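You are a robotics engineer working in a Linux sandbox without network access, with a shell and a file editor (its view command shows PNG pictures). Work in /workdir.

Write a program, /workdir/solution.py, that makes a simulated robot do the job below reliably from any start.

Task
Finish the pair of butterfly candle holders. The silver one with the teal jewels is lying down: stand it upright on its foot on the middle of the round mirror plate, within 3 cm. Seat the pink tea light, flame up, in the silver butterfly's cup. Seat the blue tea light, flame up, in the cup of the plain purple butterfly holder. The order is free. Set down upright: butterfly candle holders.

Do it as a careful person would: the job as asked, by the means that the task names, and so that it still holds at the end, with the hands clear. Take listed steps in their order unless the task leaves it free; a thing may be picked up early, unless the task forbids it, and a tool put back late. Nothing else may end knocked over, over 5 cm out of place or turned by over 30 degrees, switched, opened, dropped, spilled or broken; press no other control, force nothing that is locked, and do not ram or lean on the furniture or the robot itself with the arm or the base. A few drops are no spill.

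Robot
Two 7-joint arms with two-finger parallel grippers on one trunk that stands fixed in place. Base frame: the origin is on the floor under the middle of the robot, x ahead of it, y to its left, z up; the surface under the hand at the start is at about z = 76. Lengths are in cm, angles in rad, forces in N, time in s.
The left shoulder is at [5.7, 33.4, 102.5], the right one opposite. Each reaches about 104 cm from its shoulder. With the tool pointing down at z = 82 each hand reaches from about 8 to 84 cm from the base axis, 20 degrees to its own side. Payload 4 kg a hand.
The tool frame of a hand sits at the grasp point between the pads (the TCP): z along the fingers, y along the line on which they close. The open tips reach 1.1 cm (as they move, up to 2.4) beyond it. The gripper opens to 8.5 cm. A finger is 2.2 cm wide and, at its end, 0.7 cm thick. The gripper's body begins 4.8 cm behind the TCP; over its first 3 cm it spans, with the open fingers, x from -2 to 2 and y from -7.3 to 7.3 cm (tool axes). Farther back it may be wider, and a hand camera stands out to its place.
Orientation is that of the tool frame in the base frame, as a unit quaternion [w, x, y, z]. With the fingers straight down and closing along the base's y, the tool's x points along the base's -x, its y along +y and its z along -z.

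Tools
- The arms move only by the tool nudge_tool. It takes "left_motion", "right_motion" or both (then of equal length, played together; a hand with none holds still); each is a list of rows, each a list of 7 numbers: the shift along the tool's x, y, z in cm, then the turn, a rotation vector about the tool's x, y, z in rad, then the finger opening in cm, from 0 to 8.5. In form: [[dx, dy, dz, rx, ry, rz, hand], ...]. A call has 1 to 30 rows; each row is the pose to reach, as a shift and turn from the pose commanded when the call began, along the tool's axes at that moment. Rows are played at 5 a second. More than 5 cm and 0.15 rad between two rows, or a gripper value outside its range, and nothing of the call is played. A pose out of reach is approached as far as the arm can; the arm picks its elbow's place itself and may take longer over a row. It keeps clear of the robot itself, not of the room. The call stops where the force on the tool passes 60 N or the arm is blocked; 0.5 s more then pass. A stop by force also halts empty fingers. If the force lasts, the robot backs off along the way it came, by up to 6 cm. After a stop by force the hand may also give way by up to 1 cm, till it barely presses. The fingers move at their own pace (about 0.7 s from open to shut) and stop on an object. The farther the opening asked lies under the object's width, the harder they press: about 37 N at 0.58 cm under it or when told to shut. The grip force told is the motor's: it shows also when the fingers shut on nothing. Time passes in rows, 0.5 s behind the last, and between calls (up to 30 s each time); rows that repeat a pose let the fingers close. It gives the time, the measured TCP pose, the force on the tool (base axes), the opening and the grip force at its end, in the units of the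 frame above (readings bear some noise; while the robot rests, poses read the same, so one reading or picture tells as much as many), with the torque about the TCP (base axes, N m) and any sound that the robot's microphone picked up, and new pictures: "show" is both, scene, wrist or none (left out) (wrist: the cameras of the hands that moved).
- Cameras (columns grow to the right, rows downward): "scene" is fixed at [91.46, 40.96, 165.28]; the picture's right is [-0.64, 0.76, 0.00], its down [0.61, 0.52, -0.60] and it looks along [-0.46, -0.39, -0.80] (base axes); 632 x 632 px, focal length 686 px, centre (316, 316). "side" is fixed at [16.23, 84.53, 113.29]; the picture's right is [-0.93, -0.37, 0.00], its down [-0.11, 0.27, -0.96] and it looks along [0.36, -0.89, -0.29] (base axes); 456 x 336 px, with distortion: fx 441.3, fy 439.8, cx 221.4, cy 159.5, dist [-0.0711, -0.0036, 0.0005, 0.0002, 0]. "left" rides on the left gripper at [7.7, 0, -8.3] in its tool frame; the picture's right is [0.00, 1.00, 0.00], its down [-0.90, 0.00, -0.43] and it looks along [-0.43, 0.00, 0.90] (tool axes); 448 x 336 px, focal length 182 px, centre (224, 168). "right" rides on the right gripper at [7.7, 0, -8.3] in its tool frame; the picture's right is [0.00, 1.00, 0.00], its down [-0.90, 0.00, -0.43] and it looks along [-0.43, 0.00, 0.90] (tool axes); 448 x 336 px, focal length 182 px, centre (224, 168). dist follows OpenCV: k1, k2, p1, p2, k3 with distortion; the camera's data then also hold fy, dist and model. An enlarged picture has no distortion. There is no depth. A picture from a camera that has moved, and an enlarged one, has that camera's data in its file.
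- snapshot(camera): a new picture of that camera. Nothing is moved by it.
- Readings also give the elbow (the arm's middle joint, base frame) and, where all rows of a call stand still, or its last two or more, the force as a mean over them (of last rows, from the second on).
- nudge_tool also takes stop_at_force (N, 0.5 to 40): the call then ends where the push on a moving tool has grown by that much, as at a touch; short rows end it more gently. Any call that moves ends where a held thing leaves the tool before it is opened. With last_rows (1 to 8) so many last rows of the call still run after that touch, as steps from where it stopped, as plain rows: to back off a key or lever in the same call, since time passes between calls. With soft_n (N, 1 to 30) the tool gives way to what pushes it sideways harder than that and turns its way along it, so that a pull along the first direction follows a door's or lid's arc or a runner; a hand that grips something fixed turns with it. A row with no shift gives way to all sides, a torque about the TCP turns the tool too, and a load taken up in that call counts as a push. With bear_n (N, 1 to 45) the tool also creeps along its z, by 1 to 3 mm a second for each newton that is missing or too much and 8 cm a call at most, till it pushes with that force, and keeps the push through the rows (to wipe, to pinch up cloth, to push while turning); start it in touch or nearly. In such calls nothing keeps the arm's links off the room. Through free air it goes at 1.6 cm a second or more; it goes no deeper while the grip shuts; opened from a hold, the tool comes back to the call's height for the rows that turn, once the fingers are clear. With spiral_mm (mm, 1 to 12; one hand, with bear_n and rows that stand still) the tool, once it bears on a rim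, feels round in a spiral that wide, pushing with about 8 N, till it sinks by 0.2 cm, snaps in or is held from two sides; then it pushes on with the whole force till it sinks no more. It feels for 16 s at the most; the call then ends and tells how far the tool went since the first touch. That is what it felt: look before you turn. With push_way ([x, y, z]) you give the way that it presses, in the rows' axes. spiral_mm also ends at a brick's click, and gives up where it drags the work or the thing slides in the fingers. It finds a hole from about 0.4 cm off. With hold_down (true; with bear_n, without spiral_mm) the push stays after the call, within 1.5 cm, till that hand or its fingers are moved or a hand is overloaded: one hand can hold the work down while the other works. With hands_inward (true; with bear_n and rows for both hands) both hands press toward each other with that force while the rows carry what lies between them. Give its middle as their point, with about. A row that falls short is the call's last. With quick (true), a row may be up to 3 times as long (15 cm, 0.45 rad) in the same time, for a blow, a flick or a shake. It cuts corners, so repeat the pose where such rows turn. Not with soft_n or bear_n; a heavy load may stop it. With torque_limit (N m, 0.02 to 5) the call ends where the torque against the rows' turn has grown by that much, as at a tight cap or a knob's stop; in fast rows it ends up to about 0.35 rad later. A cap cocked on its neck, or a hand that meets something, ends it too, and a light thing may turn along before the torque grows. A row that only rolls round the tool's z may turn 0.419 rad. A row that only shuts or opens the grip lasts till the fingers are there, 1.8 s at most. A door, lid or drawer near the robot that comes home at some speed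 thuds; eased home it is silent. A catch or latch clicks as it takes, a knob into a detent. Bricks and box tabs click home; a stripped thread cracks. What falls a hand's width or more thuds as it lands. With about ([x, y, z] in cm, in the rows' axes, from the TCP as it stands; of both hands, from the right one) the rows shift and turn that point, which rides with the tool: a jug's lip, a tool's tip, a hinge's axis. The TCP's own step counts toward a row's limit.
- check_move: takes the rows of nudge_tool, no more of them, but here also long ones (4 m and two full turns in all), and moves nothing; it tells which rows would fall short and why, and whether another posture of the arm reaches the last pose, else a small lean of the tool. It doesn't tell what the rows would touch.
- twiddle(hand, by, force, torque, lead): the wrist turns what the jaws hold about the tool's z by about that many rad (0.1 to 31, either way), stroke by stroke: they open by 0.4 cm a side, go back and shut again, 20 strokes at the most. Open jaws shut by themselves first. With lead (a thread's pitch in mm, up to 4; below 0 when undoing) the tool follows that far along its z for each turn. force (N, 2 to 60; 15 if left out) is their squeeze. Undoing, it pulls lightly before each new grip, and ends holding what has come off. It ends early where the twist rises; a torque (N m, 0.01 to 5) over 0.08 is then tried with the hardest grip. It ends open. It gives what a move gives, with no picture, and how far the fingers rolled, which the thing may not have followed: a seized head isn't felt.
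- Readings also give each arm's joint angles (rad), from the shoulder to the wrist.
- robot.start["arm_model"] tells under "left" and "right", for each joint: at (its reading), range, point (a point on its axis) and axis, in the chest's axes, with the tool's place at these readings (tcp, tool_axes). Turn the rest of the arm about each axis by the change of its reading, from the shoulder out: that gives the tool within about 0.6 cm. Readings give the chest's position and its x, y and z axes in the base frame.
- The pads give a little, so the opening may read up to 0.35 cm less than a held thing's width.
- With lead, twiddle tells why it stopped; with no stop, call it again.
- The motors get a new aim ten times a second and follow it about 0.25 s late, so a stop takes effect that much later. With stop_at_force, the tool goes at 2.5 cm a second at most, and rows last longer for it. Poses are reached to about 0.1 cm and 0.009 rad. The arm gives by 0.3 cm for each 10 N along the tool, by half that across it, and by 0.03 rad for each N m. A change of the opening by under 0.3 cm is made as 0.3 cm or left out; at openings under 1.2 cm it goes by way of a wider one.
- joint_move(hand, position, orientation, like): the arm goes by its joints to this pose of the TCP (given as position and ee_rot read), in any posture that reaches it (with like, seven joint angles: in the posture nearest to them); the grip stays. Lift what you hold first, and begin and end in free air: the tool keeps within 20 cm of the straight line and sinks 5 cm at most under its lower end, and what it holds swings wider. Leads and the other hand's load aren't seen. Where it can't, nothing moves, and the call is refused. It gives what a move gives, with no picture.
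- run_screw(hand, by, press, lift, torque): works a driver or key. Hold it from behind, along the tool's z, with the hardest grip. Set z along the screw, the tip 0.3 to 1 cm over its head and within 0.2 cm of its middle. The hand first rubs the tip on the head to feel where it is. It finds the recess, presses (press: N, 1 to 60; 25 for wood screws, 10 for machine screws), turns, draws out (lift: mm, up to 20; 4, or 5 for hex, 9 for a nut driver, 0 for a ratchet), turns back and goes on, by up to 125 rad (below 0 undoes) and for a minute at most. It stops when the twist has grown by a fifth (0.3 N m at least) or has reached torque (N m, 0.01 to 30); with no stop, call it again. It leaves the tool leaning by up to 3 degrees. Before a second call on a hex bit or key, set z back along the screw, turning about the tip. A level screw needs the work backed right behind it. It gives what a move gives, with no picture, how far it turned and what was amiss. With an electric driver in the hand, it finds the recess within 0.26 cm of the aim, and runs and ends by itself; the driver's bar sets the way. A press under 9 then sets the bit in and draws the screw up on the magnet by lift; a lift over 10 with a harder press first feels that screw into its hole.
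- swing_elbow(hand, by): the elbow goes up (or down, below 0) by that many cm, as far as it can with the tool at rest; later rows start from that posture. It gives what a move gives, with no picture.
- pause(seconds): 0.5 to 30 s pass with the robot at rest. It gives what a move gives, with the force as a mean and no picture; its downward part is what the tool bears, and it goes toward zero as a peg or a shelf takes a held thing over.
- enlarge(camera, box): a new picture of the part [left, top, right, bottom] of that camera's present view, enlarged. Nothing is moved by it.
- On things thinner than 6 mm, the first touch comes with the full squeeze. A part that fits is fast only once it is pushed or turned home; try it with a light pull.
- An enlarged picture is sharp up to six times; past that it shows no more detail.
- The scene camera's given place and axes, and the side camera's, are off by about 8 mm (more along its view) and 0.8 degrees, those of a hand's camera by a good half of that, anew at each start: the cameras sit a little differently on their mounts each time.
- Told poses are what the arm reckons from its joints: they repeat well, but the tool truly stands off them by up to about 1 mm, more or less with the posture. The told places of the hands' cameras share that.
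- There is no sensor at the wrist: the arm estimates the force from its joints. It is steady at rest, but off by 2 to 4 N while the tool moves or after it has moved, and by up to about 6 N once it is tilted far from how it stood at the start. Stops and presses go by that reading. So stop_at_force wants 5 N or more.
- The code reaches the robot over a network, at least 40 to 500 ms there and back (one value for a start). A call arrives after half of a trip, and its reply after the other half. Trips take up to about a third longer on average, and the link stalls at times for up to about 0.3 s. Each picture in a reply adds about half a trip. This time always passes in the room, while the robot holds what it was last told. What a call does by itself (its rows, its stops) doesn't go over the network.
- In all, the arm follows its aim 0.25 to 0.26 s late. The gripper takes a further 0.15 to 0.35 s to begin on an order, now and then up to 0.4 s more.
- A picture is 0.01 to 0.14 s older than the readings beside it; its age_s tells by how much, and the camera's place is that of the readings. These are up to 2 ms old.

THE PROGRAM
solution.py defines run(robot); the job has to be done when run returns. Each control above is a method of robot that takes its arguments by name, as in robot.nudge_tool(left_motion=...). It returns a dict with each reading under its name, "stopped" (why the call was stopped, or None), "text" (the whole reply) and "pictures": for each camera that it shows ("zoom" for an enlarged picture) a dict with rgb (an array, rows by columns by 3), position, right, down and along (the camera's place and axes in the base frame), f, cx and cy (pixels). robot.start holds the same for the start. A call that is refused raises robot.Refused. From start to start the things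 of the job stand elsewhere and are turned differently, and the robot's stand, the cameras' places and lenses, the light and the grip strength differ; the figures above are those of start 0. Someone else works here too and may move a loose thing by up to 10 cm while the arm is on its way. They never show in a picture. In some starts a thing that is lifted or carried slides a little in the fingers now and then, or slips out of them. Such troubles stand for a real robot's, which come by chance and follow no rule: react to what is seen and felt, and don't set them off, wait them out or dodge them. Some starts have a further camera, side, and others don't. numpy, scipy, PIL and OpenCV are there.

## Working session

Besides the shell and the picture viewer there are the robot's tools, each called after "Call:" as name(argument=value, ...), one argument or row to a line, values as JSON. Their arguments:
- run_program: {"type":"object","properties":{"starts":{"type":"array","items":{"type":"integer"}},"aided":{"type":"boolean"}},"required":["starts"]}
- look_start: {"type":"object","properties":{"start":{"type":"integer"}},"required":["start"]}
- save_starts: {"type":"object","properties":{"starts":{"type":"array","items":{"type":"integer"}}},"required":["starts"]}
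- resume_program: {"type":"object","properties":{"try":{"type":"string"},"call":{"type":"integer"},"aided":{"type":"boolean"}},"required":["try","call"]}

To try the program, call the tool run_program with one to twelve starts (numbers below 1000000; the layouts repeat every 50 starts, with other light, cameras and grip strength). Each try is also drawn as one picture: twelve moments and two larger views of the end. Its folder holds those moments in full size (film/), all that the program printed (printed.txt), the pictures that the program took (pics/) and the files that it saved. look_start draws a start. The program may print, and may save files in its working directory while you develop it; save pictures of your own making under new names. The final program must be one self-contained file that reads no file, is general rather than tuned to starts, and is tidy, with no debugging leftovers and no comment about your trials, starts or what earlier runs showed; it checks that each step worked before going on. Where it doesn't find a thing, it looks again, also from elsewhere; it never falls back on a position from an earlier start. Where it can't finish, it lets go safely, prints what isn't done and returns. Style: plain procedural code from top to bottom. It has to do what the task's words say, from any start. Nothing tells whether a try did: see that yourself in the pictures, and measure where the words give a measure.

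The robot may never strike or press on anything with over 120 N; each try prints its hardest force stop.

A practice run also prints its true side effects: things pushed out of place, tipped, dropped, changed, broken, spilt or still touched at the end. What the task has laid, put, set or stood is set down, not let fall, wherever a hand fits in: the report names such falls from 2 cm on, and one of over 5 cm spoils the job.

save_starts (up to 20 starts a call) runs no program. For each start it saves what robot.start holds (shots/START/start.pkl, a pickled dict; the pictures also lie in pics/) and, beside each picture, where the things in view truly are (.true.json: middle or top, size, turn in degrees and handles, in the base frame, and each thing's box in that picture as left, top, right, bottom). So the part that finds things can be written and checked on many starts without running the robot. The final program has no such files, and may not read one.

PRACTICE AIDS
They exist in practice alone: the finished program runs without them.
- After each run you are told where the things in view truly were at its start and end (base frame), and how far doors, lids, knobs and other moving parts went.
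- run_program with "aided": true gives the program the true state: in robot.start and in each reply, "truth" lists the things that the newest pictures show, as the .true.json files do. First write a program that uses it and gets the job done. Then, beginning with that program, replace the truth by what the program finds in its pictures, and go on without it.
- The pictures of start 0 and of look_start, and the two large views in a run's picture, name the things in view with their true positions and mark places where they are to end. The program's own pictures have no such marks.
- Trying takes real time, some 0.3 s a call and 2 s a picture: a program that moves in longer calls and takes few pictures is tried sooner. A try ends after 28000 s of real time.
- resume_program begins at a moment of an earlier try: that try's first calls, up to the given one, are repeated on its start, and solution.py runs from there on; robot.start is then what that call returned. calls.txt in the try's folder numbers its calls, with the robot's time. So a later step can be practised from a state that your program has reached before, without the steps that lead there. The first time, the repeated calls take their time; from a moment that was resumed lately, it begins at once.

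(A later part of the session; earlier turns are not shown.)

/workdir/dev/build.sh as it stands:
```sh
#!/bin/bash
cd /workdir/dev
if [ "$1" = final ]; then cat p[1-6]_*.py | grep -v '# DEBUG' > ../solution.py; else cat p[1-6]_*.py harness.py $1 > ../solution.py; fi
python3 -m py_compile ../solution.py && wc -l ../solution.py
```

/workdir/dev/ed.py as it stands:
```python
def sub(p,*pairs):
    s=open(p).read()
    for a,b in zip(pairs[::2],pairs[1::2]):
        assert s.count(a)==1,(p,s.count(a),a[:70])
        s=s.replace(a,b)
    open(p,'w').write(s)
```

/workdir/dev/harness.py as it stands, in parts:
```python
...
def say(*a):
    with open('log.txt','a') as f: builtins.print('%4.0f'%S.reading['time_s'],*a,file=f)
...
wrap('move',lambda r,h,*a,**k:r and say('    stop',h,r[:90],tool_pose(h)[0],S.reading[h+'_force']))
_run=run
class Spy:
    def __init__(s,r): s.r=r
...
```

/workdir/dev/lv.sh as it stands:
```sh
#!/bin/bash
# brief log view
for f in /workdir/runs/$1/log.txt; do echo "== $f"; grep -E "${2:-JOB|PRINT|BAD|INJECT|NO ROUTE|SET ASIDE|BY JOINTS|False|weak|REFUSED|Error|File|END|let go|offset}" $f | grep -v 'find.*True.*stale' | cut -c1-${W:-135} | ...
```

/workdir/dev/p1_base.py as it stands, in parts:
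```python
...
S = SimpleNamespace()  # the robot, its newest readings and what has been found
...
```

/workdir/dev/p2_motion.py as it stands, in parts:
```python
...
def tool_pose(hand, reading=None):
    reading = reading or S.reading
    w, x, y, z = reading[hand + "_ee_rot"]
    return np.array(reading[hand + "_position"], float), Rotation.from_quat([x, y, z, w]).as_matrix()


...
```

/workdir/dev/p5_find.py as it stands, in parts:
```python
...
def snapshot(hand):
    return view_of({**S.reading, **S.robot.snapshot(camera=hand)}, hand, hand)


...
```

```bash
cd /workdir && grep -v 'find.*True' runs/022_start36/log.txt | cut -c1-170 | sed -n 18,60p; W=130 dev/lv.sh '022*' 'PRINT|NO ROUTE|SET ASIDE|BY JOINTS|False|weak|REFUSED|Error|let go|BAD'
```

```text
  97   let go at [0.1  0.06 0.85] None
 103     track purple r #15 share 0.58 err [-0.09  0.06  0.05] 0.3deg
 103     track blue r #15 share 0.79 err [-0.08  0.06  0.13] 0.0deg
 115 JOB silver right into None score 0.79 chain 0.79 cost 0.00 goal [51.75 -2.68 76.21] 0 cpu 31
 147     track silver r #23 share 0.53 err [ 0.02 -0.02  0.16] 0.3deg
 151     track silver r #24 share 0.53 err [ 0.05 -0.05  0.08] 0.3deg
 155     track silver r #25 share 0.49 err [ 0.06 -0.04  0.08] 0.4deg
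 161   SET ASIDE
 167 PRINT Could not set it aside: no clear way to carry the silver holder
 173     stop right stopped in row 27 (right hand): the force on the tool changed by as much as was asked; the [78.58  6.5  80.43] [-0.8, 0.2, 3.6]
 180 PRINT Setback: the silver holder is not held right
 192 JOB silver right into None score 0.79 chain 0.79 cost 0.03 goal [51.75 -2.68 76.21] -15 cpu 39
 212     track silver r #34 share 0.52 err [-0.01 -0.01  0.15] 0.4deg
 216     track silver r #35 share 0.51 err [-0.02 -0.06  0.11] 0.4deg
 220     track silver r #36 share 0.47 err [ 0.   -0.06  0.06] 0.4deg
 234     hold silver #37 gap 7.36 22.2 [0.14 0.   0.14] [-0.27  0.02 -0.37] err [-0.01  0.17 -0.04] 1.0deg
 239     stop right stopped in row 8 (right hand): the force on the tool changed by as much as was asked; the  [49.94 -2.16 79.53] [3.0, 1.9, 2.5]
 239   let go at [0.02 0.06 0.15] stopped in row 8 (right hand): the force on the tool changed by as much as was asked; the commanded pose now lies on the row's line, as 
 244     track silver r #38 share 0.53 err [-0.13  0.11  0.03] 0.6deg
 258 JOB pink left into silver score 1.00 chain 0.97 cost 0.00 goal [52.4  -2.88 76.71] 75 cpu 49
 287     track pink l #46 share 0.59 err [0.01 0.06 0.09] 0.1deg
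 291     track pink l #47 share 0.53 err [-0.02  0.04  0.07] 0.1deg
 295     track pink l #48 share 0.59 err [-0.01  0.03  0.02] 0.2deg
 307     track silver l #49 share 0.55 err [0.   0.05 0.01] 1.2deg
 307     hold pink #49 gap 3.72 20.8 [ 0.02 -0.   -0.05] [ 0.05 -0.2  -0.01] err [0.06 0.06 0.02] 1.3deg
 311     track silver l #50 share 0.58 err [ 0.03  0.08 -0.08] 1.3deg
 311     hold pink #50 gap 3.72 21.3 [ 0.02 -0.   -0.03] [ 0.09 -0.21 -0.03] err [ 0.09  0.07 -0.  ] 0.7deg
 316     hold pink #51 gap 3.72 20.7 [ 0.01 -0.   -0.02] [ 0.18 -0.26 -0.06] err [-0.01  0.03  0.01] 0.7deg
 316   let go at [-0.   -0.03  1.01] None
 322     track silver l #52 share 0.69 err [-0.02  0.02  0.06] 0.2deg
 322     track pink l #52 share 0.70 err [0.08 0.05 0.16] 0.1deg
 342 PRINT Done: the silver holder stands on the mirror and both tea lights are seated.
 342 END cpu 54
== /workdir/runs/022_start34/log.txt
  10     search silver r #6 share 0.20 err [  2.58 -58.76   1.59] 155.1deg BAD
 114   let go at [-0.06  0.02  0.86] None
 202   let go at [0.11 0.05 0.22] stopped in row 7 (right hand): the force on the tool changed by as much as was asked; the comman
 290   let go at [0.03 0.03 0.85] None
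 317 PRINT Done: the silver holder stands on the mirror and both tea lights are seated.
== /workdir/runs/022_start35/log.txt
 114   let go at [-0.02  0.05  0.74] None
 201   let go at [-0.02  0.04  0.08] stopped in row 8 (right hand): the force on the tool changed by as much as was asked; the com
 291   let go at [-0.09 -0.07  0.85] None
 313 PRINT Done: the silver holder stands on the mirror and both tea lights are seated.
== /workdir/runs/022_start36/log.txt
  97   let go at [0.1  0.06 0.85] None
 161   SET ASIDE
 167 PRINT Could not set it aside: no clear way to carry the silver holder
 180 PRINT Setback: the silver holder is not held right
 239   let go at [0.02 0.06 0.15] stopped in row 8 (right hand): the force on the tool changed by as much as was asked; the comman
 316   let go at [-0.   -0.03  1.01] None
 342 PRINT Done: the silver holder stands on the mirror and both tea lights are seated.
== /workdir/runs/022_start37/log.txt
  80     hold blue #12 gap 3.67 19.0 [0.08 0.   0.75] [-0.01 -3.86 -0.  ] err [ 0.1  -0.12  0.01] 7.6deg BAD
  84     hold blue #13 gap 3.67 19.4 [ 0.08 -0.    0.76] [ 0.02 -3.75  0.01] err [ 0.11 -0.09  0.01] 7.5deg BAD
  91     hold blue #14 gap 3.67 19.0 [ 0.02 -0.    0.8 ] [-0.01 -4.56  0.01] err [ 0.11 -0.1  -0.01] 8.4deg BAD
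  92   let go at [-0.14  0.18  0.3 ] None
 175   let go at [0.02 0.04 0.07] stopped in row 7 (right hand): the force on the tool changed by as much as was asked; the comman
 229     track pink l #36 share 0.03 err [-3.18  4.91  0.05] 0.0deg BAD
 238 PRINT Setback: the pink tea light is not where it was
 257     search pink l #43 share 0.03 err [-1.77  3.26  0.05] 0.0deg BAD
 257     search pink r #44 share 0.03 err [-1.16  3.34  0.05] 0.0deg BAD
 324   let go at [ 0.05 -0.    0.4 ] None
 344 PRINT Done: the silver holder stands on the mirror and both tea lights are seated.
== /workdir/runs/022_start38/log.txt
  10     search silver r #6 share 0.16 err [ 14.07 -57.07   1.58] 114.2deg BAD
  10     search silver l #7 share 0.21 err [  8.79 -52.61  -0.64] 169.8deg BAD
 104   let go at [0.07 0.01 0.85] None
 188   let go at [0.07 0.06 0.07] stopped in row 7 (right hand): the force on the tool changed by as much as was asked; the comman
 261   let go at [0.02 0.06 0.88] None
 282 PRINT Done: the silver holder stands on the mirror and both tea lights are seated.
== /workdir/runs/022_start39/log.txt
  98   let go at [ 0.06 -0.03  0.38] None
 180   let go at [-0.02  0.02  0.02] stopped in row 8 (right hand): the force on the tool changed by as much as was asked; the com
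 259   let go at [-0.03 -0.04  0.52] None
 281 PRINT Done: the silver holder stands on the mirror and both tea lights are seated.
== /workdir/runs/022_start40/log.txt
  90   let go at [0.03 0.09 0.9 ] None
 184   let go at [0.05 0.07 0.15] stopped in row 8 (right hand): the force on the tool changed by as much as was asked; the comman
 274   let go at [0.01 0.02 0.9 ] None
 297 PRINT Done: the silver holder stands on the mirror and both tea lights are seated.
== /workdir/runs/022_start41/log.txt
   9     search silver r #6 share 0.19 err [  3.02 -58.3    1.59] 155.2deg BAD
   9     search silver l #7 share 0.17 err [ 15.58 -55.23   1.61] 123.5deg BAD
   9   find silver False 0.19 [ 75.92 -53.    80.8 ] tilt 0.00 err [  3.02 -58.3    1.59] 155.2deg BAD
  90   let go at [-0.06  0.02  1.05] None
 164   let go at [0.03 0.01 0.11] stopped in row 7 (right hand): the force on the tool changed by as much as was asked; the comman
 236   let go at [0.02 0.07 1.  ] None
 257 PRINT Done: the silver holder stands on the mirror and both tea lights are seated.
```

View /workdir/runs/022_start36/film.png

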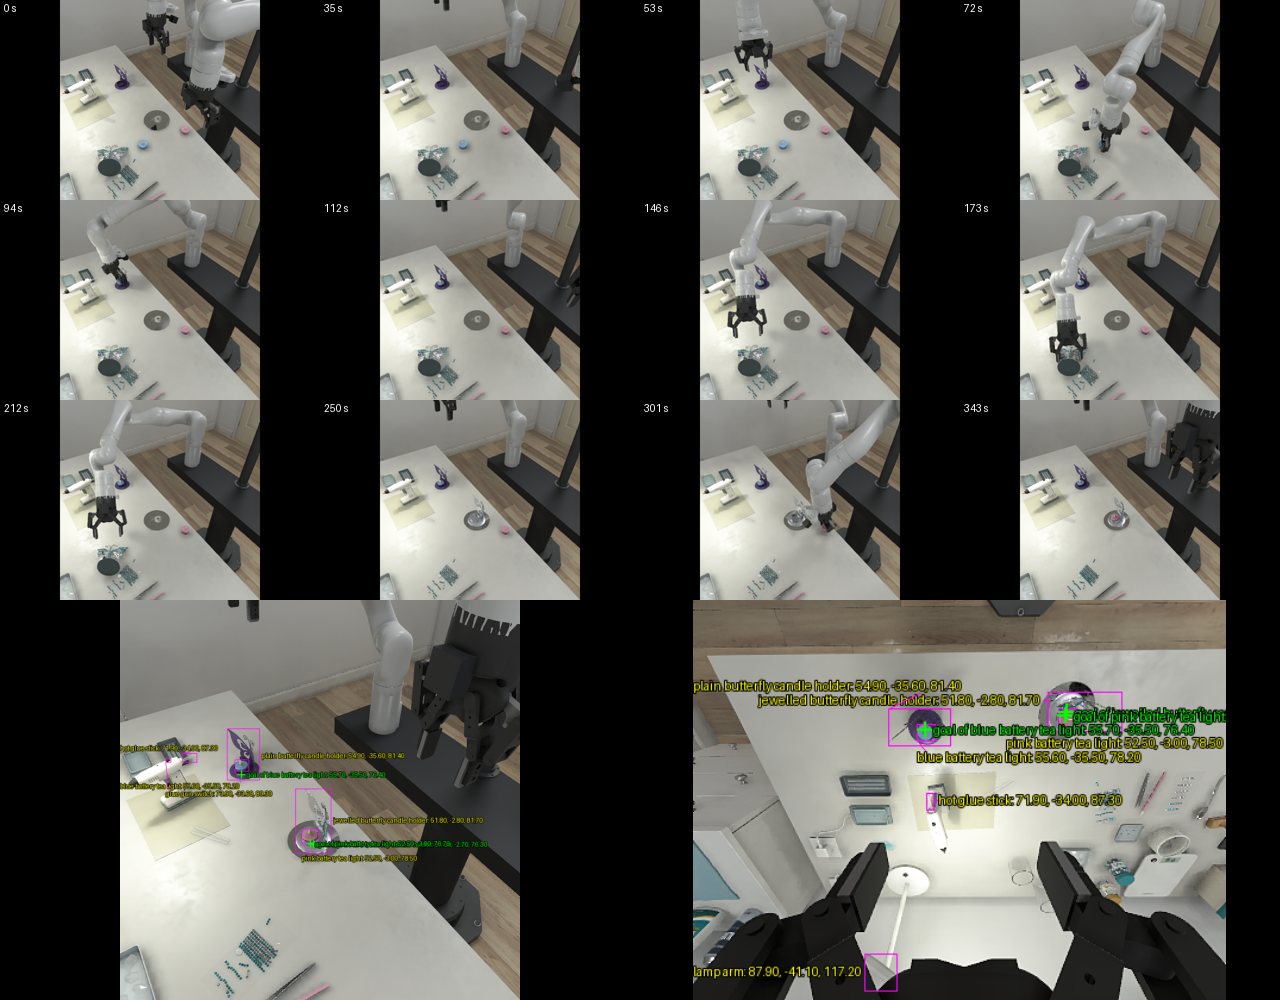

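```bash
cd /workdir/dev && python3 - <<'EOF'
from ed import sub
sub('harness.py','''_run=run
''','''_ch=check_hold
def check_hold(job):
    try: _ch(job)
    except Setback:
        say('  HOLD FAILED gap',S.reading[job.hand+'_finger_gap'],'force',S.reading[job.hand+'_grip_force'],'tool',tool_pose(job.hand)[0],S.reading['text'][-200:].replace(chr(10),' ')); snapshot(job.hand); raise
_run=run
''')
EOF
./build.sh
```

```text
1570 ../solution.py
```

Call:
run_program(
  starts=[36,42,43,44,45,46,47,48,49],
  aided=true,
)

```text
start 36: the program ran to its end; ended at 287 s after 155 calls; force stops 0; side effects: none; picture: runs/023_start36/film.png
truly, at the start (base frame, cm): jewelled butterfly candle holder middle [77.9, 5.3, 77.8], turned 154.0 degrees; mirror candle plate top [51.8, -2.7, 76.3], turned -63.0 degrees; pink battery tea light middle [44.3, 9.8, 77.8], turned -13.0 degrees; tea light cup top [80.1, 9.7, 79.0], turned 154.0 degrees; blue battery tea light middle [64.1, 6.1, 77.8], turned -79.0 degrees; plain holder cup top [55.7, -35.5, 76.4], turned -73.0 degrees; tweezers middle [72.7, 22.9, 76.5], turned 7.0 degrees; tweezers leg middle [72.0, 23.3, 76.4], turned to -0.0 degrees (shut 0.0, open 4.0); three-stone rhinestone strip middle [72.2, 16.2, 76.1], turned 121.0 degrees; three-stone rhinestone strip middle [70.5, 10.2, 76.1], turned -144.0 degrees; mirror candle plate middle [51.8, -2.7, 76.1], turned -63.0 degrees; three-stone rhinestone strip middle [72.6, 16.6, 76.1], turned 105.0 degrees; three-stone rhinestone strip middle [72.5, 14.8, 76.1], turned 112.0 degrees; three-stone rhinestone strip middle [73.1, 16.8, 76.1], turned 108.0 degrees; three-stone rhinestone strip middle [73.1, 15.1, 76.1], turned 109.0 degrees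; three-stone rhinestone strip middle [73.8, 16.5, 76.1], turned 107.0 degrees
truly, at the end (base frame, cm): jewelled butterfly candle holder middle [50.7, -3.1, 81.7], turned -123.0 degrees; mirror candle plate top [51.8, -2.7, 76.3], turned -63.0 degrees; pink battery tea light middle [51.4, -3.5, 78.5], turned -45.0 degrees; tea light cup top [51.3, -3.6, 76.7], turned -123.0 degrees; blue battery tea light middle [55.7, -35.4, 78.2], turned 133.0 degrees; plain holder cup top [55.7, -35.5, 76.4], turned -73.0 degrees; lamp arm middle [87.9, -41.1, 117.2], turned to 0.0 degrees (shut -60.0, open 60.0); glue gun switch middle [73.9, -33.6, 89.3], slid to 0.0 (shut 0.0, open 0.7); hot glue stick middle [71.9, -34.0, 87.3], turned 10.0 degrees; plain butterfly candle holder middle [54.9, -35.6, 81.4], turned -81.0 degrees
truly, parts that move: tweezers leg turns from 0 (shut) to 4 (open) degrees: -0 at the start, -0 to -0 on the way, -0 at the end; glue gun switch slides from 0 (shut) to 7 (open) mm: 0 at the start, 0 to 0 on the way, 0 at the end; glue gun trigger slides from 0 (shut) to 8 (open) mm: -0 at the start, -0 to -0 on the way, -0 at the end; lamp arm turns from -60 (shut) to 60 (open) degrees: 0 at the start, 0 to 0 on the way, 0 at the end
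Setback: the silver holder is not where it was
Done: the silver holder stands on the mirror and both tea lights are seated.

start 42: the program ran to its end; ended at 520 s after 262 calls; force stops 0; side effects: none; picture: runs/023_start42/film.png
truly, at the start (base frame, cm): jewelled butterfly candle holder middle [77.9, 0.3, 77.8], turned 154.0 degrees; mirror candle plate top [48.9, -5.3, 76.3], turned 26.0 degrees; pink battery tea light middle [57.2, 7.3, 77.8], turned -15.0 degrees; tea light cup top [80.1, 4.7, 79.0], turned 154.0 degrees; blue battery tea light middle [57.8, 25.8, 77.8], turned 128.0 degrees; plain holder cup top [51.2, -29.2, 76.4], turned -58.0 degrees; plain butterfly candle holder middle [50.5, -29.5, 81.4], turned -66.0 degrees; mirror candle plate middle [48.9, -5.3, 76.1], turned 26.0 degrees; hot glue stick middle [71.9, -39.0, 87.3], turned 10.0 degrees; hot glue stick middle [71.7, -22.3, 76.5], turned 123.0 degrees; hot glue stick middle [72.7, -21.6, 76.5], turned 128.0 degrees; seven-stone rhinestone strip middle [69.0, 29.2, 76.1], turned -86.0 degrees
truly, at the end (base frame, cm): jewelled butterfly candle holder middle [50.0, -5.2, 81.7], turned -148.0 degrees; mirror candle plate top [48.9, -5.3, 76.3], turned 26.0 degrees; pink battery tea light middle [50.3, -5.9, 78.5], turned 19.0 degrees; tea light cup top [50.4, -5.9, 76.7], turned -148.0 degrees; blue battery tea light middle [51.3, -29.1, 78.2], turned -83.0 degrees; plain holder cup top [51.2, -29.1, 76.4], turned -58.0 degrees; lamp arm middle [87.9, -46.1, 117.2], turned to 0.0 degrees (shut -60.0, open 60.0); hot glue stick middle [71.9, -39.0, 87.3], turned 10.0 degrees; plain butterfly candle holder middle [50.5, -29.5, 81.4], turned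 -66.0 degrees
truly, parts that move: glue gun trigger slides from 0 (shut) to 8 (open) mm: -0 at the start, -0 to -0 on the way, -0 at the end; lamp arm turns from -60 (shut) to 60 (open) degrees: 0 at the start, 0 to 0 on the way, 0 at the end; tweezers leg turns from 0 (shut) to 4 (open) degrees: -0 at the start, -0 to -0 on the way, -0 at the end
Setback: the pink tea light does not go into the cup
Done: the silver holder stands on the mirror and both tea lights are seated.

start 43: the program ran to its end; ended at 303 s after 153 calls; force stops 0; side effects: none; picture: runs/023_start43/film.png
truly, at the start (base frame, cm): jewelled butterfly candle holder middle [72.9, 5.3, 77.8], turned 154.0 degrees; mirror candle plate top [54.1, -10.1, 76.3], turned -98.0 degrees; pink battery tea light middle [54.6, 11.5, 77.8], turned 152.0 degrees; tea light cup top [75.1, 9.7, 79.0], turned 154.0 degrees; blue battery tea light middle [38.0, 20.7, 77.8], turned 0.0 degrees; plain holder cup top [44.3, -36.0, 76.4], turned 141.0 degrees; tweezers middle [67.7, 22.9, 76.5], turned 7.0 degrees; tweezers leg middle [67.0, 23.3, 76.4], turned to -0.0 degrees (shut 0.0, open 4.0); wax gem picker middle [69.0, 26.5, 76.3], turned -4.0 degrees; large rhinestone sheet middle [71.5, 15.0, 76.0], turned -73.0 degrees; spare rhinestone sheet middle [69.0, 34.5, 76.0], turned -86.0 degrees; mirror candle plate middle [54.1, -10.1, 76.1], turned -98.0 degrees; plain butterfly candle holder middle [44.9, -35.4, 81.4], turned 133.0 degrees; glue gun switch middle [68.9, -33.6, 89.3], slid to 0.0 (shut 0.0, open 0.7); hot glue stick middle [66.9, -34.0, 87.3], turned 10.0 degrees; hot glue stick middle [66.7, -17.3, 76.5], turned 123.0 degrees
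truly, at the end (base frame, cm): jewelled butterfly candle holder middle [54.2, -10.1, 81.7], turned -165.0 degrees; mirror candle plate top [54.1, -10.1, 76.3], turned -98.0 degrees; pink battery tea light middle [54.4, -10.9, 78.5], turned -40.0 degrees; tea light cup top [54.4, -10.9, 76.7], turned -165.0 degrees; blue battery tea light middle [44.3, -36.0, 78.2], turned -171.0 degrees; plain holder cup top [44.3, -36.0, 76.4], turned 141.0 degrees; lamp arm middle [82.9, -41.1, 117.2], turned to 0.0 degrees (shut -60.0, open 60.0); glue gun switch middle [68.9, -33.6, 89.3], slid to 0.0 (shut 0.0, open 0.7); hot glue stick middle [66.9, -34.0, 87.3], turned 10.0 degrees; glue gun trigger middle [70.8, -33.3, 83.8], slid to -0.0 (shut 0.0, open 0.8); cordless glue gun middle [72.6, -33.0, 82.5], turned 10.0 degrees
truly, parts that move: tweezers leg turns from 0 (shut) to 4 (open) degrees: -0 at the start, -0 to -0 on the way, -0 at the end; glue gun switch slides from 0 (shut) to 7 (open) mm: 0 at the start, 0 to 0 on the way, 0 at the end; glue gun trigger slides from 0 (shut) to 8 (open) mm: -0 at the start, -0 to -0 on the way, -0 at the end; lamp arm turns from -60 (shut) to 60 (open) degrees: 0 at the start, 0 to 0 on the way, 0 at the end
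Done: the silver holder stands on the mirror and both tea lights are seated.

start 44: the program ran to its end; ended at 267 s after 153 calls; force stops 0; side effects: none; picture: runs/023_start44/film.png
truly, at the start (base frame, cm): jewelled butterfly candle holder middle [82.9, 5.3, 77.8], turned 154.0 degrees; mirror candle plate top [55.9, -1.3, 76.3], turned 142.0 degrees; pink battery tea light middle [66.7, 29.5, 77.8], turned 78.0 degrees; tea light cup top [85.1, 9.7, 79.0], turned 154.0 degrees; blue battery tea light middle [59.6, 18.5, 77.8], turned 42.0 degrees; plain holder cup top [54.7, -38.3, 76.4], turned -31.0 degrees; mirror candle plate middle [55.9, -1.3, 76.1], turned 142.0 degrees; tweezers leg middle [77.0, 23.3, 76.4], turned to -0.0 degrees (shut 0.0, open 4.0); tweezers middle [77.7, 22.9, 76.5], turned 7.0 degrees; seven-stone rhinestone strip middle [74.0, 34.1, 76.1], turned -86.0 degrees; three-stone rhinestone strip middle [77.2, 16.2, 76.1], turned 121.0 degrees; three-stone rhinestone strip middle [75.5, 10.2, 76.1], turned -144.0 degrees; three-stone rhinestone strip middle [77.6, 16.6, 76.1], turned 105.0 degrees; three-stone rhinestone strip middle [77.5, 14.8, 76.1], turned 112.0 degrees; three-stone rhinestone strip middle [78.1, 16.8, 76.1], turned 108.0 degrees; three-stone rhinestone strip middle [78.1, 15.1, 76.1], turned 109.0 degrees
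truly, at the end (base frame, cm): jewelled butterfly candle holder middle [55.9, -1.3, 81.7], turned -75.0 degrees; mirror candle plate top [55.9, -1.3, 76.3], turned 142.0 degrees; pink battery tea light middle [56.6, -1.1, 78.5], turned 93.0 degrees; tea light cup top [56.7, -1.1, 76.7], turned -75.0 degrees; blue battery tea light middle [54.7, -38.3, 78.2], turned -86.0 degrees; plain holder cup top [54.7, -38.3, 76.4], turned -31.0 degrees; glue gun switch middle [78.9, -33.6, 89.3], slid to 0.0 (shut 0.0, open 0.7); hot glue stick middle [76.9, -34.0, 87.3], turned 10.0 degrees; lamp arm middle [92.9, -41.1, 117.2], turned to 0.0 degrees (shut -60.0, open 60.0)
truly, parts that move: tweezers leg turns from 0 (shut) to 4 (open) degrees: -0 at the start, -0 to -0 on the way, -0 at the end; glue gun switch slides from 0 (shut) to 7 (open) mm: 0 at the start, 0 to 0 on the way, 0 at the end; lamp arm turns from -60 (shut) to 60 (open) degrees: 0 at the start, 0 to 0 on the way, 0 at the end; glue gun trigger slides from 0 (shut) to 8 (open) mm: -0 at the start, -0 to -0 on the way, -0 at the end
Done: the silver holder stands on the mirror and both tea lights are seated.

start 45: the program ran to its end; ended at 301 s after 154 calls; force stops 0; side effects: none; picture: runs/023_start45/film.png
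truly, at the start (base frame, cm): jewelled butterfly candle holder middle [82.9, 5.3, 77.8], turned 154.0 degrees; mirror candle plate top [63.8, -7.1, 76.3], turned -77.0 degrees; pink battery tea light middle [67.8, 4.4, 77.8], turned -94.0 degrees; tea light cup top [85.1, 9.7, 79.0], turned 154.0 degrees; blue battery tea light middle [48.3, 28.5, 77.8], turned -117.0 degrees; plain holder cup top [49.9, -47.3, 76.4], turned 162.0 degrees; hot glue stick middle [76.9, -34.0, 87.3], turned 10.0 degrees; glue gun switch middle [78.9, -33.6, 89.3], slid to 0.0 (shut 0.0, open 0.7); plain butterfly candle holder middle [50.3, -46.6, 81.4], turned 154.0 degrees; mirror candle plate middle [63.8, -7.1, 76.1], turned -77.0 degrees; tweezers leg middle [77.0, 23.3, 76.4], turned to -0.0 degrees (shut 0.0, open 4.0); tweezers middle [77.7, 22.9, 76.5], turned 7.0 degrees; glue gun trigger middle [80.8, -33.3, 83.8], slid to -0.0 (shut 0.0, open 0.8); wax gem picker middle [79.0, 26.5, 76.3], turned -4.0 degrees; cordless glue gun middle [82.6, -33.0, 82.5], turned 10.0 degrees; hot glue stick middle [76.7, -17.3, 76.5], turned 123.0 degrees
truly, at the end (base frame, cm): jewelled butterfly candle holder middle [63.8, -7.1, 81.7], turned -150.0 degrees; mirror candle plate top [63.8, -7.1, 76.3], turned -77.0 degrees; pink battery tea light middle [64.2, -7.8, 78.5], turned 57.0 degrees; tea light cup top [64.2, -7.8, 76.7], turned -150.0 degrees; blue battery tea light middle [49.9, -47.3, 78.2], turned -83.0 degrees; plain holder cup top [49.9, -47.3, 76.4], turned 162.0 degrees; glue gun switch middle [78.9, -33.6, 89.3], slid to 0.0 (shut 0.0, open 0.7); hot glue stick middle [76.9, -34.0, 87.3], turned 10.0 degrees; lamp arm middle [92.9, -41.1, 117.2], turned to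 0.0 degrees (shut -60.0, open 60.0)
truly, parts that move: glue gun switch slides from 0 (shut) to 7 (open) mm: 0 at the start, 0 to 0 on the way, 0 at the end; tweezers leg turns from 0 (shut) to 4 (open) degrees: -0 at the start, -0 to -0 on the way, -0 at the end; glue gun trigger slides from 0 (shut) to 8 (open) mm: -0 at the start, -0 to -0 on the way, -0 at the end; lamp arm turns from -60 (shut) to 60 (open) degrees: 0 at the start, 0 to 0 on the way, 0 at the end
Done: the silver holder stands on the mirror and both tea lights are seated.

start 46: the program ran to its end; ended at 355 s after 192 calls; force stops 0; side effects: none; picture: runs/023_start46/film.png
truly, at the start (base frame, cm): jewelled butterfly candle holder middle [82.9, 0.3, 77.8], turned 154.0 degrees; mirror candle plate top [52.6, -2.3, 76.3], turned 2.0 degrees; pink battery tea light middle [49.8, 12.5, 77.8], turned -130.0 degrees; tea light cup top [85.1, 4.7, 79.0], turned 154.0 degrees; blue battery tea light middle [55.2, 37.8, 77.8], turned -122.0 degrees; plain holder cup top [54.3, -26.6, 76.4], turned -80.0 degrees; mirror candle plate middle [52.6, -2.3, 76.1], turned 2.0 degrees; plain butterfly candle holder middle [53.5, -26.6, 81.4], turned -88.0 degrees; seven-stone rhinestone strip middle [74.0, 29.1, 76.1], turned -86.0 degrees; seven-stone rhinestone strip middle [76.0, 29.3, 76.1], turned -86.0 degrees; seven-stone rhinestone strip middle [78.0, 29.4, 76.1], turned -86.0 degrees; tweezers leg middle [77.0, 18.3, 76.4], turned to -0.0 degrees (shut 0.0, open 4.0); tweezers middle [77.7, 17.9, 76.5], turned 7.0 degrees; wax gem picker middle [79.0, 21.5, 76.3], turned -4.0 degrees; spare rhinestone sheet middle [79.0, 29.5, 76.0], turned -86.0 degrees
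truly, at the end (base frame, cm): jewelled butterfly candle holder middle [52.7, -2.4, 81.7], turned -90.0 degrees; mirror candle plate top [52.6, -2.3, 76.3], turned 2.0 degrees; pink battery tea light middle [53.6, -2.4, 78.5], turned -160.0 degrees; tea light cup top [53.5, -2.4, 76.7], turned -90.0 degrees; blue battery tea light middle [54.3, -26.6, 78.2], turned 89.0 degrees; plain holder cup top [54.3, -26.6, 76.4], turned -80.0 degrees; plain butterfly candle holder middle [53.5, -26.6, 81.4], turned -88.0 degrees; glue gun switch middle [78.9, -38.6, 89.3], slid to 0.0 (shut 0.0, open 0.7); hot glue stick middle [76.9, -39.0, 87.3], turned 10.0 degrees
truly, parts that move: tweezers leg turns from 0 (shut) to 4 (open) degrees: -0 at the start, -0 to -0 on the way, -0 at the end; glue gun switch slides from 0 (shut) to 7 (open) mm: 0 at the start, 0 to 0 on the way, 0 at the end; glue gun trigger slides from 0 (shut) to 8 (open) mm: -0 at the start, -0 to -0 on the way, -0 at the end
Done: the silver holder stands on the mirror and both tea lights are seated.

start 47: the program ran to its end; ended at 322 s after 180 calls; force stops 0; side effects: none; picture: runs/023_start47/film.png
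truly, at the start (base frame, cm): jewelled butterfly candle holder middle [77.9, 10.3, 77.8], turned 154.0 degrees; mirror candle plate top [51.1, -20.7, 76.3], turned 42.0 degrees; pink battery tea light middle [47.7, 14.1, 77.8], turned 149.0 degrees; tea light cup top [80.1, 14.7, 79.0], turned 154.0 degrees; blue battery tea light middle [57.0, 23.8, 77.8], turned -67.0 degrees; plain holder cup top [56.9, -45.0, 76.4], turned -167.0 degrees; mirror candle plate middle [51.1, -20.7, 76.1], turned 42.0 degrees; hot glue stick middle [71.9, -29.0, 87.3], turned 10.0 degrees; glue gun switch middle [73.9, -28.6, 89.3], slid to 0.0 (shut 0.0, open 0.7); plain butterfly candle holder middle [56.8, -44.2, 81.4], turned -175.0 degrees; glue gun trigger middle [75.8, -28.3, 83.8], slid to -0.0 (shut 0.0, open 0.8); cordless glue gun middle [77.6, -28.0, 82.5], turned 10.0 degrees; hot glue stick middle [71.7, -12.3, 76.5], turned 123.0 degrees; hot glue stick middle [72.7, -11.6, 76.5], turned 128.0 degrees; silicone glue mat middle [76.7, -24.4, 76.1], turned -88.0 degrees; hot glue stick middle [68.7, -48.0, 76.5], turned -90.0 degrees
truly, at the end (base frame, cm): jewelled butterfly candle holder middle [51.0, -20.7, 81.7], turned 180.0 degrees; mirror candle plate top [51.1, -20.7, 76.3], turned 42.0 degrees; pink battery tea light middle [50.9, -21.4, 78.5], turned 56.0 degrees; tea light cup top [51.0, -21.5, 76.7], turned 180.0 degrees; blue battery tea light middle [56.9, -45.1, 78.2], turned -71.0 degrees; plain holder cup top [56.9, -45.0, 76.4], turned -167.0 degrees; lamp arm middle [87.9, -36.1, 117.2], turned to 0.0 degrees (shut -60.0, open 60.0); glue gun switch middle [73.9, -28.6, 89.3], slid to 0.0 (shut 0.0, open 0.7); hot glue stick middle [71.9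, -29.0, 87.3], turned 10.0 degrees
truly, parts that move: glue gun switch slides from 0 (shut) to 7 (open) mm: 0 at the start, 0 to 0 on the way, 0 at the end; glue gun trigger slides from 0 (shut) to 8 (open) mm: -0 at the start, -0 to -0 on the way, -0 at the end; lamp arm turns from -60 (shut) to 60 (open) degrees: 0 at the start, 0 to 0 on the way, 0 at the end; tweezers leg turns from 0 (shut) to 4 (open) degrees: -0 at the start, -0 to -0 on the way, -0 at the end
Setback: the blue tea light is not where it was
Done: the silver holder stands on the mirror and both tea lights are seated.

start 48: the program ran to its end; ended at 415 s after 189 calls; force stops 0; side effects: none; picture: runs/023_start48/film.png
truly, at the start (base frame, cm): jewelled butterfly candle holder middle [72.9, 5.3, 77.8], turned 154.0 degrees; mirror candle plate top [44.4, -3.1, 76.3], turned -13.0 degrees; pink battery tea light middle [39.5, 33.8, 77.8], turned 35.0 degrees; tea light cup top [75.1, 9.7, 79.0], turned 154.0 degrees; blue battery tea light middle [57.4, 31.3, 77.8], turned 94.0 degrees; plain holder cup top [56.4, -28.5, 76.4], turned -89.0 degrees; plain butterfly candle holder middle [55.6, -28.4, 81.4], turned -97.0 degrees; mirror candle plate middle [44.4, -3.1, 76.1], turned -13.0 degrees; hot glue stick middle [66.7, -17.3, 76.5], turned 123.0 degrees; glue gun switch middle [68.9, -33.6, 89.3], slid to 0.0 (shut 0.0, open 0.7); hot glue stick middle [66.9, -34.0, 87.3], turned 10.0 degrees; hot glue stick middle [67.7, -16.6, 76.5], turned 128.0 degrees; glue gun trigger middle [70.8, -33.3, 83.8], slid to -0.0 (shut 0.0, open 0.8); cordless glue gun middle [72.6, -33.0, 82.5], turned 10.0 degrees; silicone glue mat middle [71.7, -29.4, 76.1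], turned -88.0 degrees; seven-stone rhinestone strip middle [64.0, 34.1, 76.1], turned -86.0 degrees
truly, at the end (base frame, cm): jewelled butterfly candle holder middle [44.4, -3.1, 81.7], turned 0.0 degrees; mirror candle plate top [44.4, -3.1, 76.3], turned -13.0 degrees; pink battery tea light middle [44.4, -2.2, 78.5], turned 123.0 degrees; tea light cup top [44.4, -2.3, 76.7], turned 0.0 degrees; blue battery tea light middle [56.4, -28.4, 78.2], turned -154.0 degrees; plain holder cup top [56.4, -28.5, 76.4], turned -89.0 degrees; lamp arm middle [82.9, -41.1, 117.2], turned to 0.0 degrees (shut -60.0, open 60.0); hot glue stick middle [66.9, -34.0, 87.3], turned 10.0 degrees; glue gun trigger middle [70.8, -33.3, 83.8], slid to -0.0 (shut 0.0, open 0.8); plain butterfly candle holder middle [55.6, -28.4, 81.4], turned -97.0 degrees; cordless glue gun middle [72.6, -33.0, 82.5], turned 10.0 degrees
truly, parts that move: glue gun switch slides from 0 (shut) to 7 (open) mm: 0 at the start, 0 to 0 on the way, 0 at the end; glue gun trigger slides from 0 (shut) to 8 (open) mm: -0 at the start, -0 to -0 on the way, -0 at the end; lamp arm turns from -60 (shut) to 60 (open) degrees: 0 at the start, 0 to 0 on the way, 0 at the end; tweezers leg turns from 0 (shut) to 4 (open) degrees: -0 at the start, -0 to -0 on the way, -0 at the end
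Setback: the left arm stopped: stopped in row 7 (left hand): the held thing left the tool; the commanded pose is now the measured one
Done: the silver holder stands on the mirror and both tea lights are seated.

start 49: the program ran to its end; ended at 311 s after 177 calls; force stops 0; side effects: none; picture: runs/023_start49/film.png
truly, at the start (base frame, cm): jewelled butterfly candle holder middle [72.9, 5.3, 77.8], turned 154.0 degrees; mirror candle plate top [53.0, -3.1, 76.3], turned -148.0 degrees; pink battery tea light middle [42.7, 18.8, 77.8], turned -149.0 degrees; tea light cup top [75.1, 9.7, 79.0], turned 154.0 degrees; blue battery tea light middle [52.7, 34.7, 77.8], turned 47.0 degrees; plain holder cup top [44.7, -24.3, 76.4], turned 5.0 degrees; mirror candle plate middle [53.0, -3.1, 76.1], turned -148.0 degrees; plain butterfly candle holder middle [44.7, -25.1, 81.4], turned -3.0 degrees; hot glue stick middle [66.7, -17.3, 76.5], turned 123.0 degrees; hot glue stick middle [67.7, -16.6, 76.5], turned 128.0 degrees; glue gun switch middle [68.9, -33.6, 89.3], slid to 0.0 (shut 0.0, open 0.7); hot glue stick middle [66.9, -34.0, 87.3], turned 10.0 degrees; glue gun trigger middle [70.8, -33.3, 83.8], slid to -0.0 (shut 0.0, open 0.8); cordless glue gun middle [72.6, -33.0, 82.5], turned 10.0 degrees; silicone glue mat middle [71.7, -29.4, 76.1], turned -88.0 degrees; three-stone rhinestone strip middle [65.5, 10.2, 76.1], turned -144.0 degrees
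truly, at the end (base frame, cm): jewelled butterfly candle holder middle [52.9, -3.1, 81.7], turned -150.0 degrees; mirror candle plate top [53.0, -3.1, 76.3], turned -148.0 degrees; pink battery tea light middle [53.3, -3.8, 78.5], turned 153.0 degrees; tea light cup top [53.3, -3.8, 76.7], turned -150.0 degrees; blue battery tea light middle [44.8, -24.3, 78.2], turned 149.0 degrees; plain holder cup top [44.7, -24.3, 76.4], turned 5.0 degrees; lamp arm middle [82.9, -41.1, 117.2], turned to 0.0 degrees (shut -60.0, open 60.0); glue gun switch middle [68.9, -33.6, 89.3], slid to 0.0 (shut 0.0, open 0.7); hot glue stick middle [66.9, -34.0, 87.3], turned 10.0 degrees; glue gun trigger middle [70.8, -33.3, 83.8], slid to -0.0 (shut 0.0, open 0.8); cordless glue gun middle [72.6, -33.0, 82.5], turned 10.0 degrees; plain butterfly candle holder middle [44.7, -25.1, 81.4], turned -3.0 degrees
truly, parts that move: glue gun switch slides from 0 (shut) to 7 (open) mm: 0 at the start, 0 to 0 on the way, 0 at the end; glue gun trigger slides from 0 (shut) to 8 (open) mm: -0 at the start, -0 to -0 on the way, -0 at the end; lamp arm turns from -60 (shut) to 60 (open) degrees: 0 at the start, 0 to 0 on the way, 0 at the end; tweezers leg turns from 0 (shut) to 4 (open) degrees: -0 at the start, -0 to -0 on the way, -0 at the end
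Setback: the blue tea light is not where it was
Done: the silver holder stands on the mirror and both tea lights are seated.
```

```bash
cd /workdir && grep -v 'find.*True' runs/023_start36/log.txt | cut -c1-170 | sed -n 20,42p; echo; grep -v 'find.*True' runs/023_start42/log.txt | cut -c1-150 | sed -n 20,100p
```

```text
 103     track blue r #15 share 0.80 err [-0.03  0.06  0.09] 0.0deg
 115 JOB silver right into None score 0.79 chain 0.79 cost 0.00 goal [51.74 -2.68 76.22] 0 cpu 31
 146     track silver r #23 share 0.51 err [ 0.04 -0.02  0.14] 0.4deg
 151     track silver r #24 share 0.52 err [ 0.05 -0.03  0.08] 0.3deg
 155     track silver r #25 share 0.49 err [ 0.03 -0.03  0.07] 0.3deg
 169     hold silver #26 gap 7.04 20.8 [0. 0. 0.] [0. 0. 0.] err [-0.19 -0.03 -0.15] 17.4deg BAD
 174     stop right stopped in row 6 (right hand): the force on the tool changed by as much as was asked; the  [50.09 -2.66 79.88] [1.5, 0.8, 1.9]
 174   let go at [0.05 0.02 0.43] stopped in row 6 (right hand): the force on the tool changed by as much as was asked; the commanded pose now lies on the row's line, as 
 179     track silver r #27 share 0.07 err [-0.49 -2.08 -0.11] 31.0deg BAD
 188 PRINT Setback: the silver holder is not where it was
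 201     search silver r #32 share 0.75 err [ 0.03 -0.07  0.23] 2.4deg
 201 JOB pink left into silver score 1.00 chain 0.95 cost 0.00 goal [51.51 -3.23 76.96] 58 cpu 43
 232     track pink l #35 share 0.59 err [-0.03  0.06  0.12] 0.2deg
 237     track pink l #36 share 0.53 err [-0.    0.04  0.03] 0.1deg
 240     track pink l #37 share 0.58 err [0.   0.03 0.03] 0.2deg
 252     track silver l #38 share 0.54 err [ 0.04 -0.05  0.02] 4.2deg
 252     hold pink #38 gap 3.68 20.7 [ 0.23 -0.01  0.42] [ 0.1   0.92 -0.01] err [0.1  0.03 0.04] 5.2deg
 256     track silver l #39 share 0.64 err [ 0.07 -0.11  0.03] 4.4deg
 256     hold pink #39 gap 3.68 20.7 [ 0.23 -0.    0.43] [-0.01  1.01  0.01] err [0.15 0.08 0.06] 5.4deg
 262     hold pink #40 gap 3.68 20.3 [ 0.2  -0.    0.45] [ 0.11  0.66 -0.04] err [0.13 0.07 0.07] 5.5deg
 262   let go at [-0.02  0.    0.45] None
 268     track silver l #41 share 0.66 err [-0.01  0.07  0.07] 0.3deg
 268     track pink l #41 share 0.71 err [-0.01  0.15  0.12] 0.1deg

 114     hold blue #15 gap 3.76 13.6 [ 0.05  0.01 -0.21] [-0.11 -0.1   0.02] err [ 0.14 -0.02  0.14] 0.3deg
 120     hold blue #16 gap 3.76 14.0 [ 0.02  0.   -0.19] [-0.02 -0.56  0.  ] err [ 0.12 -0.07  0.04] 0.7deg
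 120   let go at [0.11 0.05 1.06] None
 127     track purple r #17 share 0.67 err [ 0.11 -0.06  0.15] 0.2deg
 127     track blue r #17 share 0.73 err [ 0.1  -0.1   0.27] 0.2deg
 146 JOB silver right into None score 0.81 chain 0.81 cost 0.00 goal [49.38 -5.28 76.25] -60 cpu 23
 185     track silver r #25 share 0.45 err [ 0.17 -0.21  0.21] 0.4deg
 190     track silver r #26 share 0.46 err [ 0.18 -0.19  0.18] 0.3deg
 196     track silver r #27 share 0.45 err [ 0.2  -0.18  0.18] 0.3deg
 210     hold silver #28 gap 7.36 40.4 [-0.03 -0.17 -0.18] [ 3.92 -2.81 -0.52] err [ 0.14 -0.05  0.04] 1.7deg
 216     stop right stopped in row 7 (right hand): the force on the tool changed by as much as was asked; the  [48.62 -3.85 79.51] [-0.7, -1.8, 1.9]
 216   let go at [ 0.08 -0.03  0.15] stopped in row 7 (right hand): the force on the tool changed by as much as was asked; the commanded pose now lies
 222     track silver r #29 share 0.51 err [0.03 0.04 0.11] 0.6deg
 237 JOB pink right into silver score 1.00 chain 0.88 cost 0.00 goal [49.83 -5.91 76.79] 30 cpu 38
 273     track pink r #37 share 0.60 err [ 0.09 -0.02  0.23] 0.2deg
 278     track pink r #38 share 0.60 err [ 0.11 -0.04  0.18] 0.0deg
 283     track pink r #39 share 0.65 err [0.12 0.01 0.16] 0.1deg
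 296     track silver r #40 share 0.58 err [ 0.01 -0.08  0.03] 3.1deg
 296     hold pink #40 gap 3.72 16.6 [ 0.08 -0.01 -0.15] [ 0.14 -0.45 -0.03] err [ 0.15 -0.12  0.15] 1.3deg
 302     track silver r #41 share 0.54 err [ 0.21 -0.03  0.02] 2.8deg
 302     hold pink #41 gap 3.72 16.6 [ 0.09 -0.01 -0.16] [ 0.04 -0.23  0.  ] err [ 0.27 -0.11  0.15] 1.5deg
 310     track silver r #42 share 0.58 err [ 0.26 -0.02  0.04] 4.0deg
 310     hold pink #42 gap 3.72 16.2 [ 0.09 -0.01 -0.16] [ 0.14 -0.34 -0.02] err [ 0.14 -0.09  0.11] 1.2deg
 315     stop right stopped in row 6 (right hand): the force on the tool changed by as much as was asked; the  [50.09 -6.24 80.86] [0.1, 0.5, 1.0]
 318     track silver r #43 share 0.62 err [ 0.27 -0.03  0.03] 1.8deg
 318     hold pink #43 gap 3.72 15.7 [ 0.07 -0.01 -0.16] [ 0.08 -1.37 -0.01] err [ 0.24 -0.13  0.19] 1.5deg
 325     track silver r #44 share 0.60 err [ 0.26 -0.01  0.02] 3.1deg
 325     hold pink #44 gap 3.72 15.2 [ 0.07 -0.01 -0.15] [-0.   -1.39  0.01] err [ 0.18 -0.03  0.16] 2.8deg
 333     track silver r #45 share 0.60 err [ 0.21 -0.06  0.03] 2.2deg
 333     hold pink #45 gap 3.72 15.6 [ 0.07 -0.01 -0.16] [ 0.03 -1.41 -0.  ] err [ 0.17 -0.11  0.16] 1.9deg
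 341     track silver r #46 share 0.61 err [ 0.25 -0.05  0.02] 3.6deg
 341     hold pink #46 gap 3.72 15.9 [ 0.07 -0.   -0.15] [-0.01 -1.43  0.01] err [ 0.2  -0.09  0.17] 2.4deg
 346     stop right stopped in row 6 (right hand): the force on the tool changed by as much as was asked; the  [50.03 -6.22 80.86] [0.3, 0.0, 1.7]
 349     track silver r #47 share 0.55 err [ 0.19 -0.05  0.02] 1.6deg
 349     hold pink #47 gap 3.72 15.7 [ 0.06 -0.   -0.15] [-0.06 -1.86  0.03] err [ 0.24 -0.05  0.19] 2.7deg
 354     stop right stopped in row 6 (right hand): the force on the tool changed by as much as was asked; the  [50.27 -6.55 80.96] [0.0, 0.2, 1.9]
 357     track silver r #48 share 0.60 err [ 0.22 -0.02  0.03] 3.9deg
 357     hold pink #48 gap 3.72 15.5 [ 0.06 -0.01 -0.15] [-0.   -1.54  0.01] err [ 0.24 -0.08  0.08] 2.8deg
 362     stop right stopped in row 6 (right hand): the force on the tool changed by as much as was asked; the  [49.98 -6.33 80.91] [-0.3, 0.0, 2.0]
 365     track silver r #49 share 0.58 err [ 0.25 -0.08  0.06] 3.6deg
 365     hold pink #49 gap 3.72 15.5 [ 0.07 -0.   -0.16] [-0.05 -1.51  0.02] err [ 0.2  -0.03  0.13] 1.6deg
 370     stop right stopped in row 6 (right hand): the force on the tool changed by as much as was asked; the  [50.3  -6.02 80.87] [-1.2, 0.6, 1.9]
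 373     track silver r #50 share 0.62 err [ 0.19 -0.08  0.05] 3.0deg
 373     hold pink #50 gap 3.72 15.9 [ 0.07 -0.01 -0.15] [ 0.02 -1.46  0.01] err [ 0.24 -0.09  0.2 ] 2.3deg
 380     track silver r #51 share 0.56 err [ 0.17 -0.04  0.05] 2.5deg
 380     hold pink #51 gap 3.72 15.6 [ 0.07 -0.   -0.16] [-0.05 -1.45  0.02] err [ 0.23 -0.11  0.11] 2.6deg
 386     stop right stopped in row 6 (right hand): the force on the tool changed by as much as was asked; the  [50.46 -6.41 80.91] [-0.3, 1.1, 1.2]
 388   SET ASIDE
 398     hold pink #52 gap 3.72 16.0 [ 0.07 -0.01 -0.15] [ 0.09 -0.59 -0.01] err [ 0.25 -0.03  0.2 ] 1.4deg
 403     stop right stopped in row 8 (right hand): the force on the tool changed by as much as was asked; the  [57.35  8.73 78.91] [-0.6, 0.7, 1.6]
 403   let go at [0.05 0.02 0.17] stopped in row 8 (right hand): the force on the tool changed by as much as was asked; the commanded pose now lies on
 410     track pink r #53 share 0.61 err [ 0.12 -0.01  0.22] 0.3deg
 410 PRINT Setback: the pink tea light does not go into the cup
 426 JOB pink right into silver score 1.00 chain 1.00 cost 0.04 goal [49.99 -6.07 76.74] 178 cpu 54
 457     track pink r #61 share 0.59 err [0.17 0.01 0.25] 0.5deg
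 462     track pink r #62 share 0.56 err [ 0.18 -0.01  0.17] 0.1deg
 467     track pink r #63 share 0.55 err [ 0.18 -0.04  0.17] 0.2deg
 480     track silver r #64 share 0.59 err [ 0.19 -0.06  0.09] 0.4deg
 480     hold pink #64 gap 3.72 13.5 [ 0.04 -0.01 -0.11] [ 0.11 -1.04 -0.  ] err [ 0.22 -0.08  0.15] 2.2deg
 486     track silver r #65 share 0.56 err [ 0.24 -0.08  0.04] 2.4deg
 486     hold pink #65 gap 3.72 13.1 [ 0.06 -0.   -0.12] [-0.04 -0.86  0.03] err [ 0.15 -0.06  0.15] 2.1deg
 492     hold pink #66 gap 3.72 13.2 [ 0.07 -0.01 -0.13] [ 0.05 -0.89  0.01] err [ 0.24 -0.09  0.2 ] 2.3deg
 492   let go at [-0.04  0.03  1.09] None
 499     track silver r #67 share 0.69 err [ 0.13 -0.03  0.14] 0.6deg
 499     track pink r #67 share 0.71 err [ 0.13 -0.06  0.23] 0.1deg
 516 PRINT Done: the silver holder stands on the mirror and both tea lights are seated.
 516 END cpu 58
```

```bash
cd /workdir/dev && cat show.py | head -40; cat e8.py | head -30; python3 show.py 2 023_start36:26,023_start36:27
```

```text
exec(open('off.py').read())
ims=[]; k=int(os.environ.get('K',1))
for spec in sys.argv[2:]:
    name,idx=spec.split(':'); r=Run(name)
    for i in map(int,idx.split(',')):
        v=r.view(i); im=draw(v,None,[],k=k)
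        for kind,name,a,res in r.L[i]['calls']:
            pose=compose(v.tool,res) if kind=='hold' else res[0]
            if pose is not None and not os.environ.get('RAW'): draw(v,pose,shape_of(name)(v,pose),im,(255,0,0) if kind=='hold' else (0,255,0),k)
        cv2.putText(im,r.dir[-7:]+' #%d'%i,(4,18),0,0.6,(255,255,0),2); ims.append(im)
tile.tile(ims,int(sys.argv[1]),'a.png')
exec(open('off.py').read())
for r in runs('01[2-9]_*'):
    for i,e in enumerate(r.L):
        for kind,name,a,res in e['calls']:
            if kind=='hold' and name=='silver' and 'silver' in e['fresh']:
                v=r.view(i); job=SimpleNamespace(name=name,hand='left',held=invert(a[0]),width=a[1]); S.reading={'left_finger_gap':a[1],'left_grip_force':20}
                t=time.time(); measure_hold(job,v); d=compose(invert(S.things[name]),e['truth'][name])
                print(r.dir[-11:],i,d[0],np.degrees(rotvec(d[1])),'%.2f'%fit(v,name,shape_of(name),S.things[name],freedom_of([0.01]*3),4)[1],'%.1fs'%(time.time()-t))Traceback (most recent call last):
  File "/workdir/dev/show.py", line 4, in <module>
    name,idx=spec.split(':'); r=Run(name)
    ^^^^^^^^
ValueError: too many values to unpack (expected 2)
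```

View /workdir/dev/a.png

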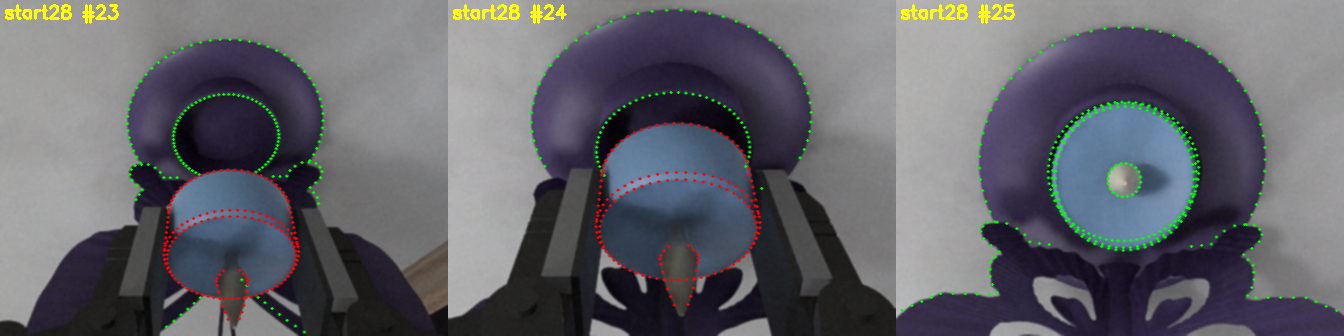

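```bash
cd /workdir/dev && python3 show.py 3 023_start36:26,27 022_start36:37
```

```text
(no output)
```

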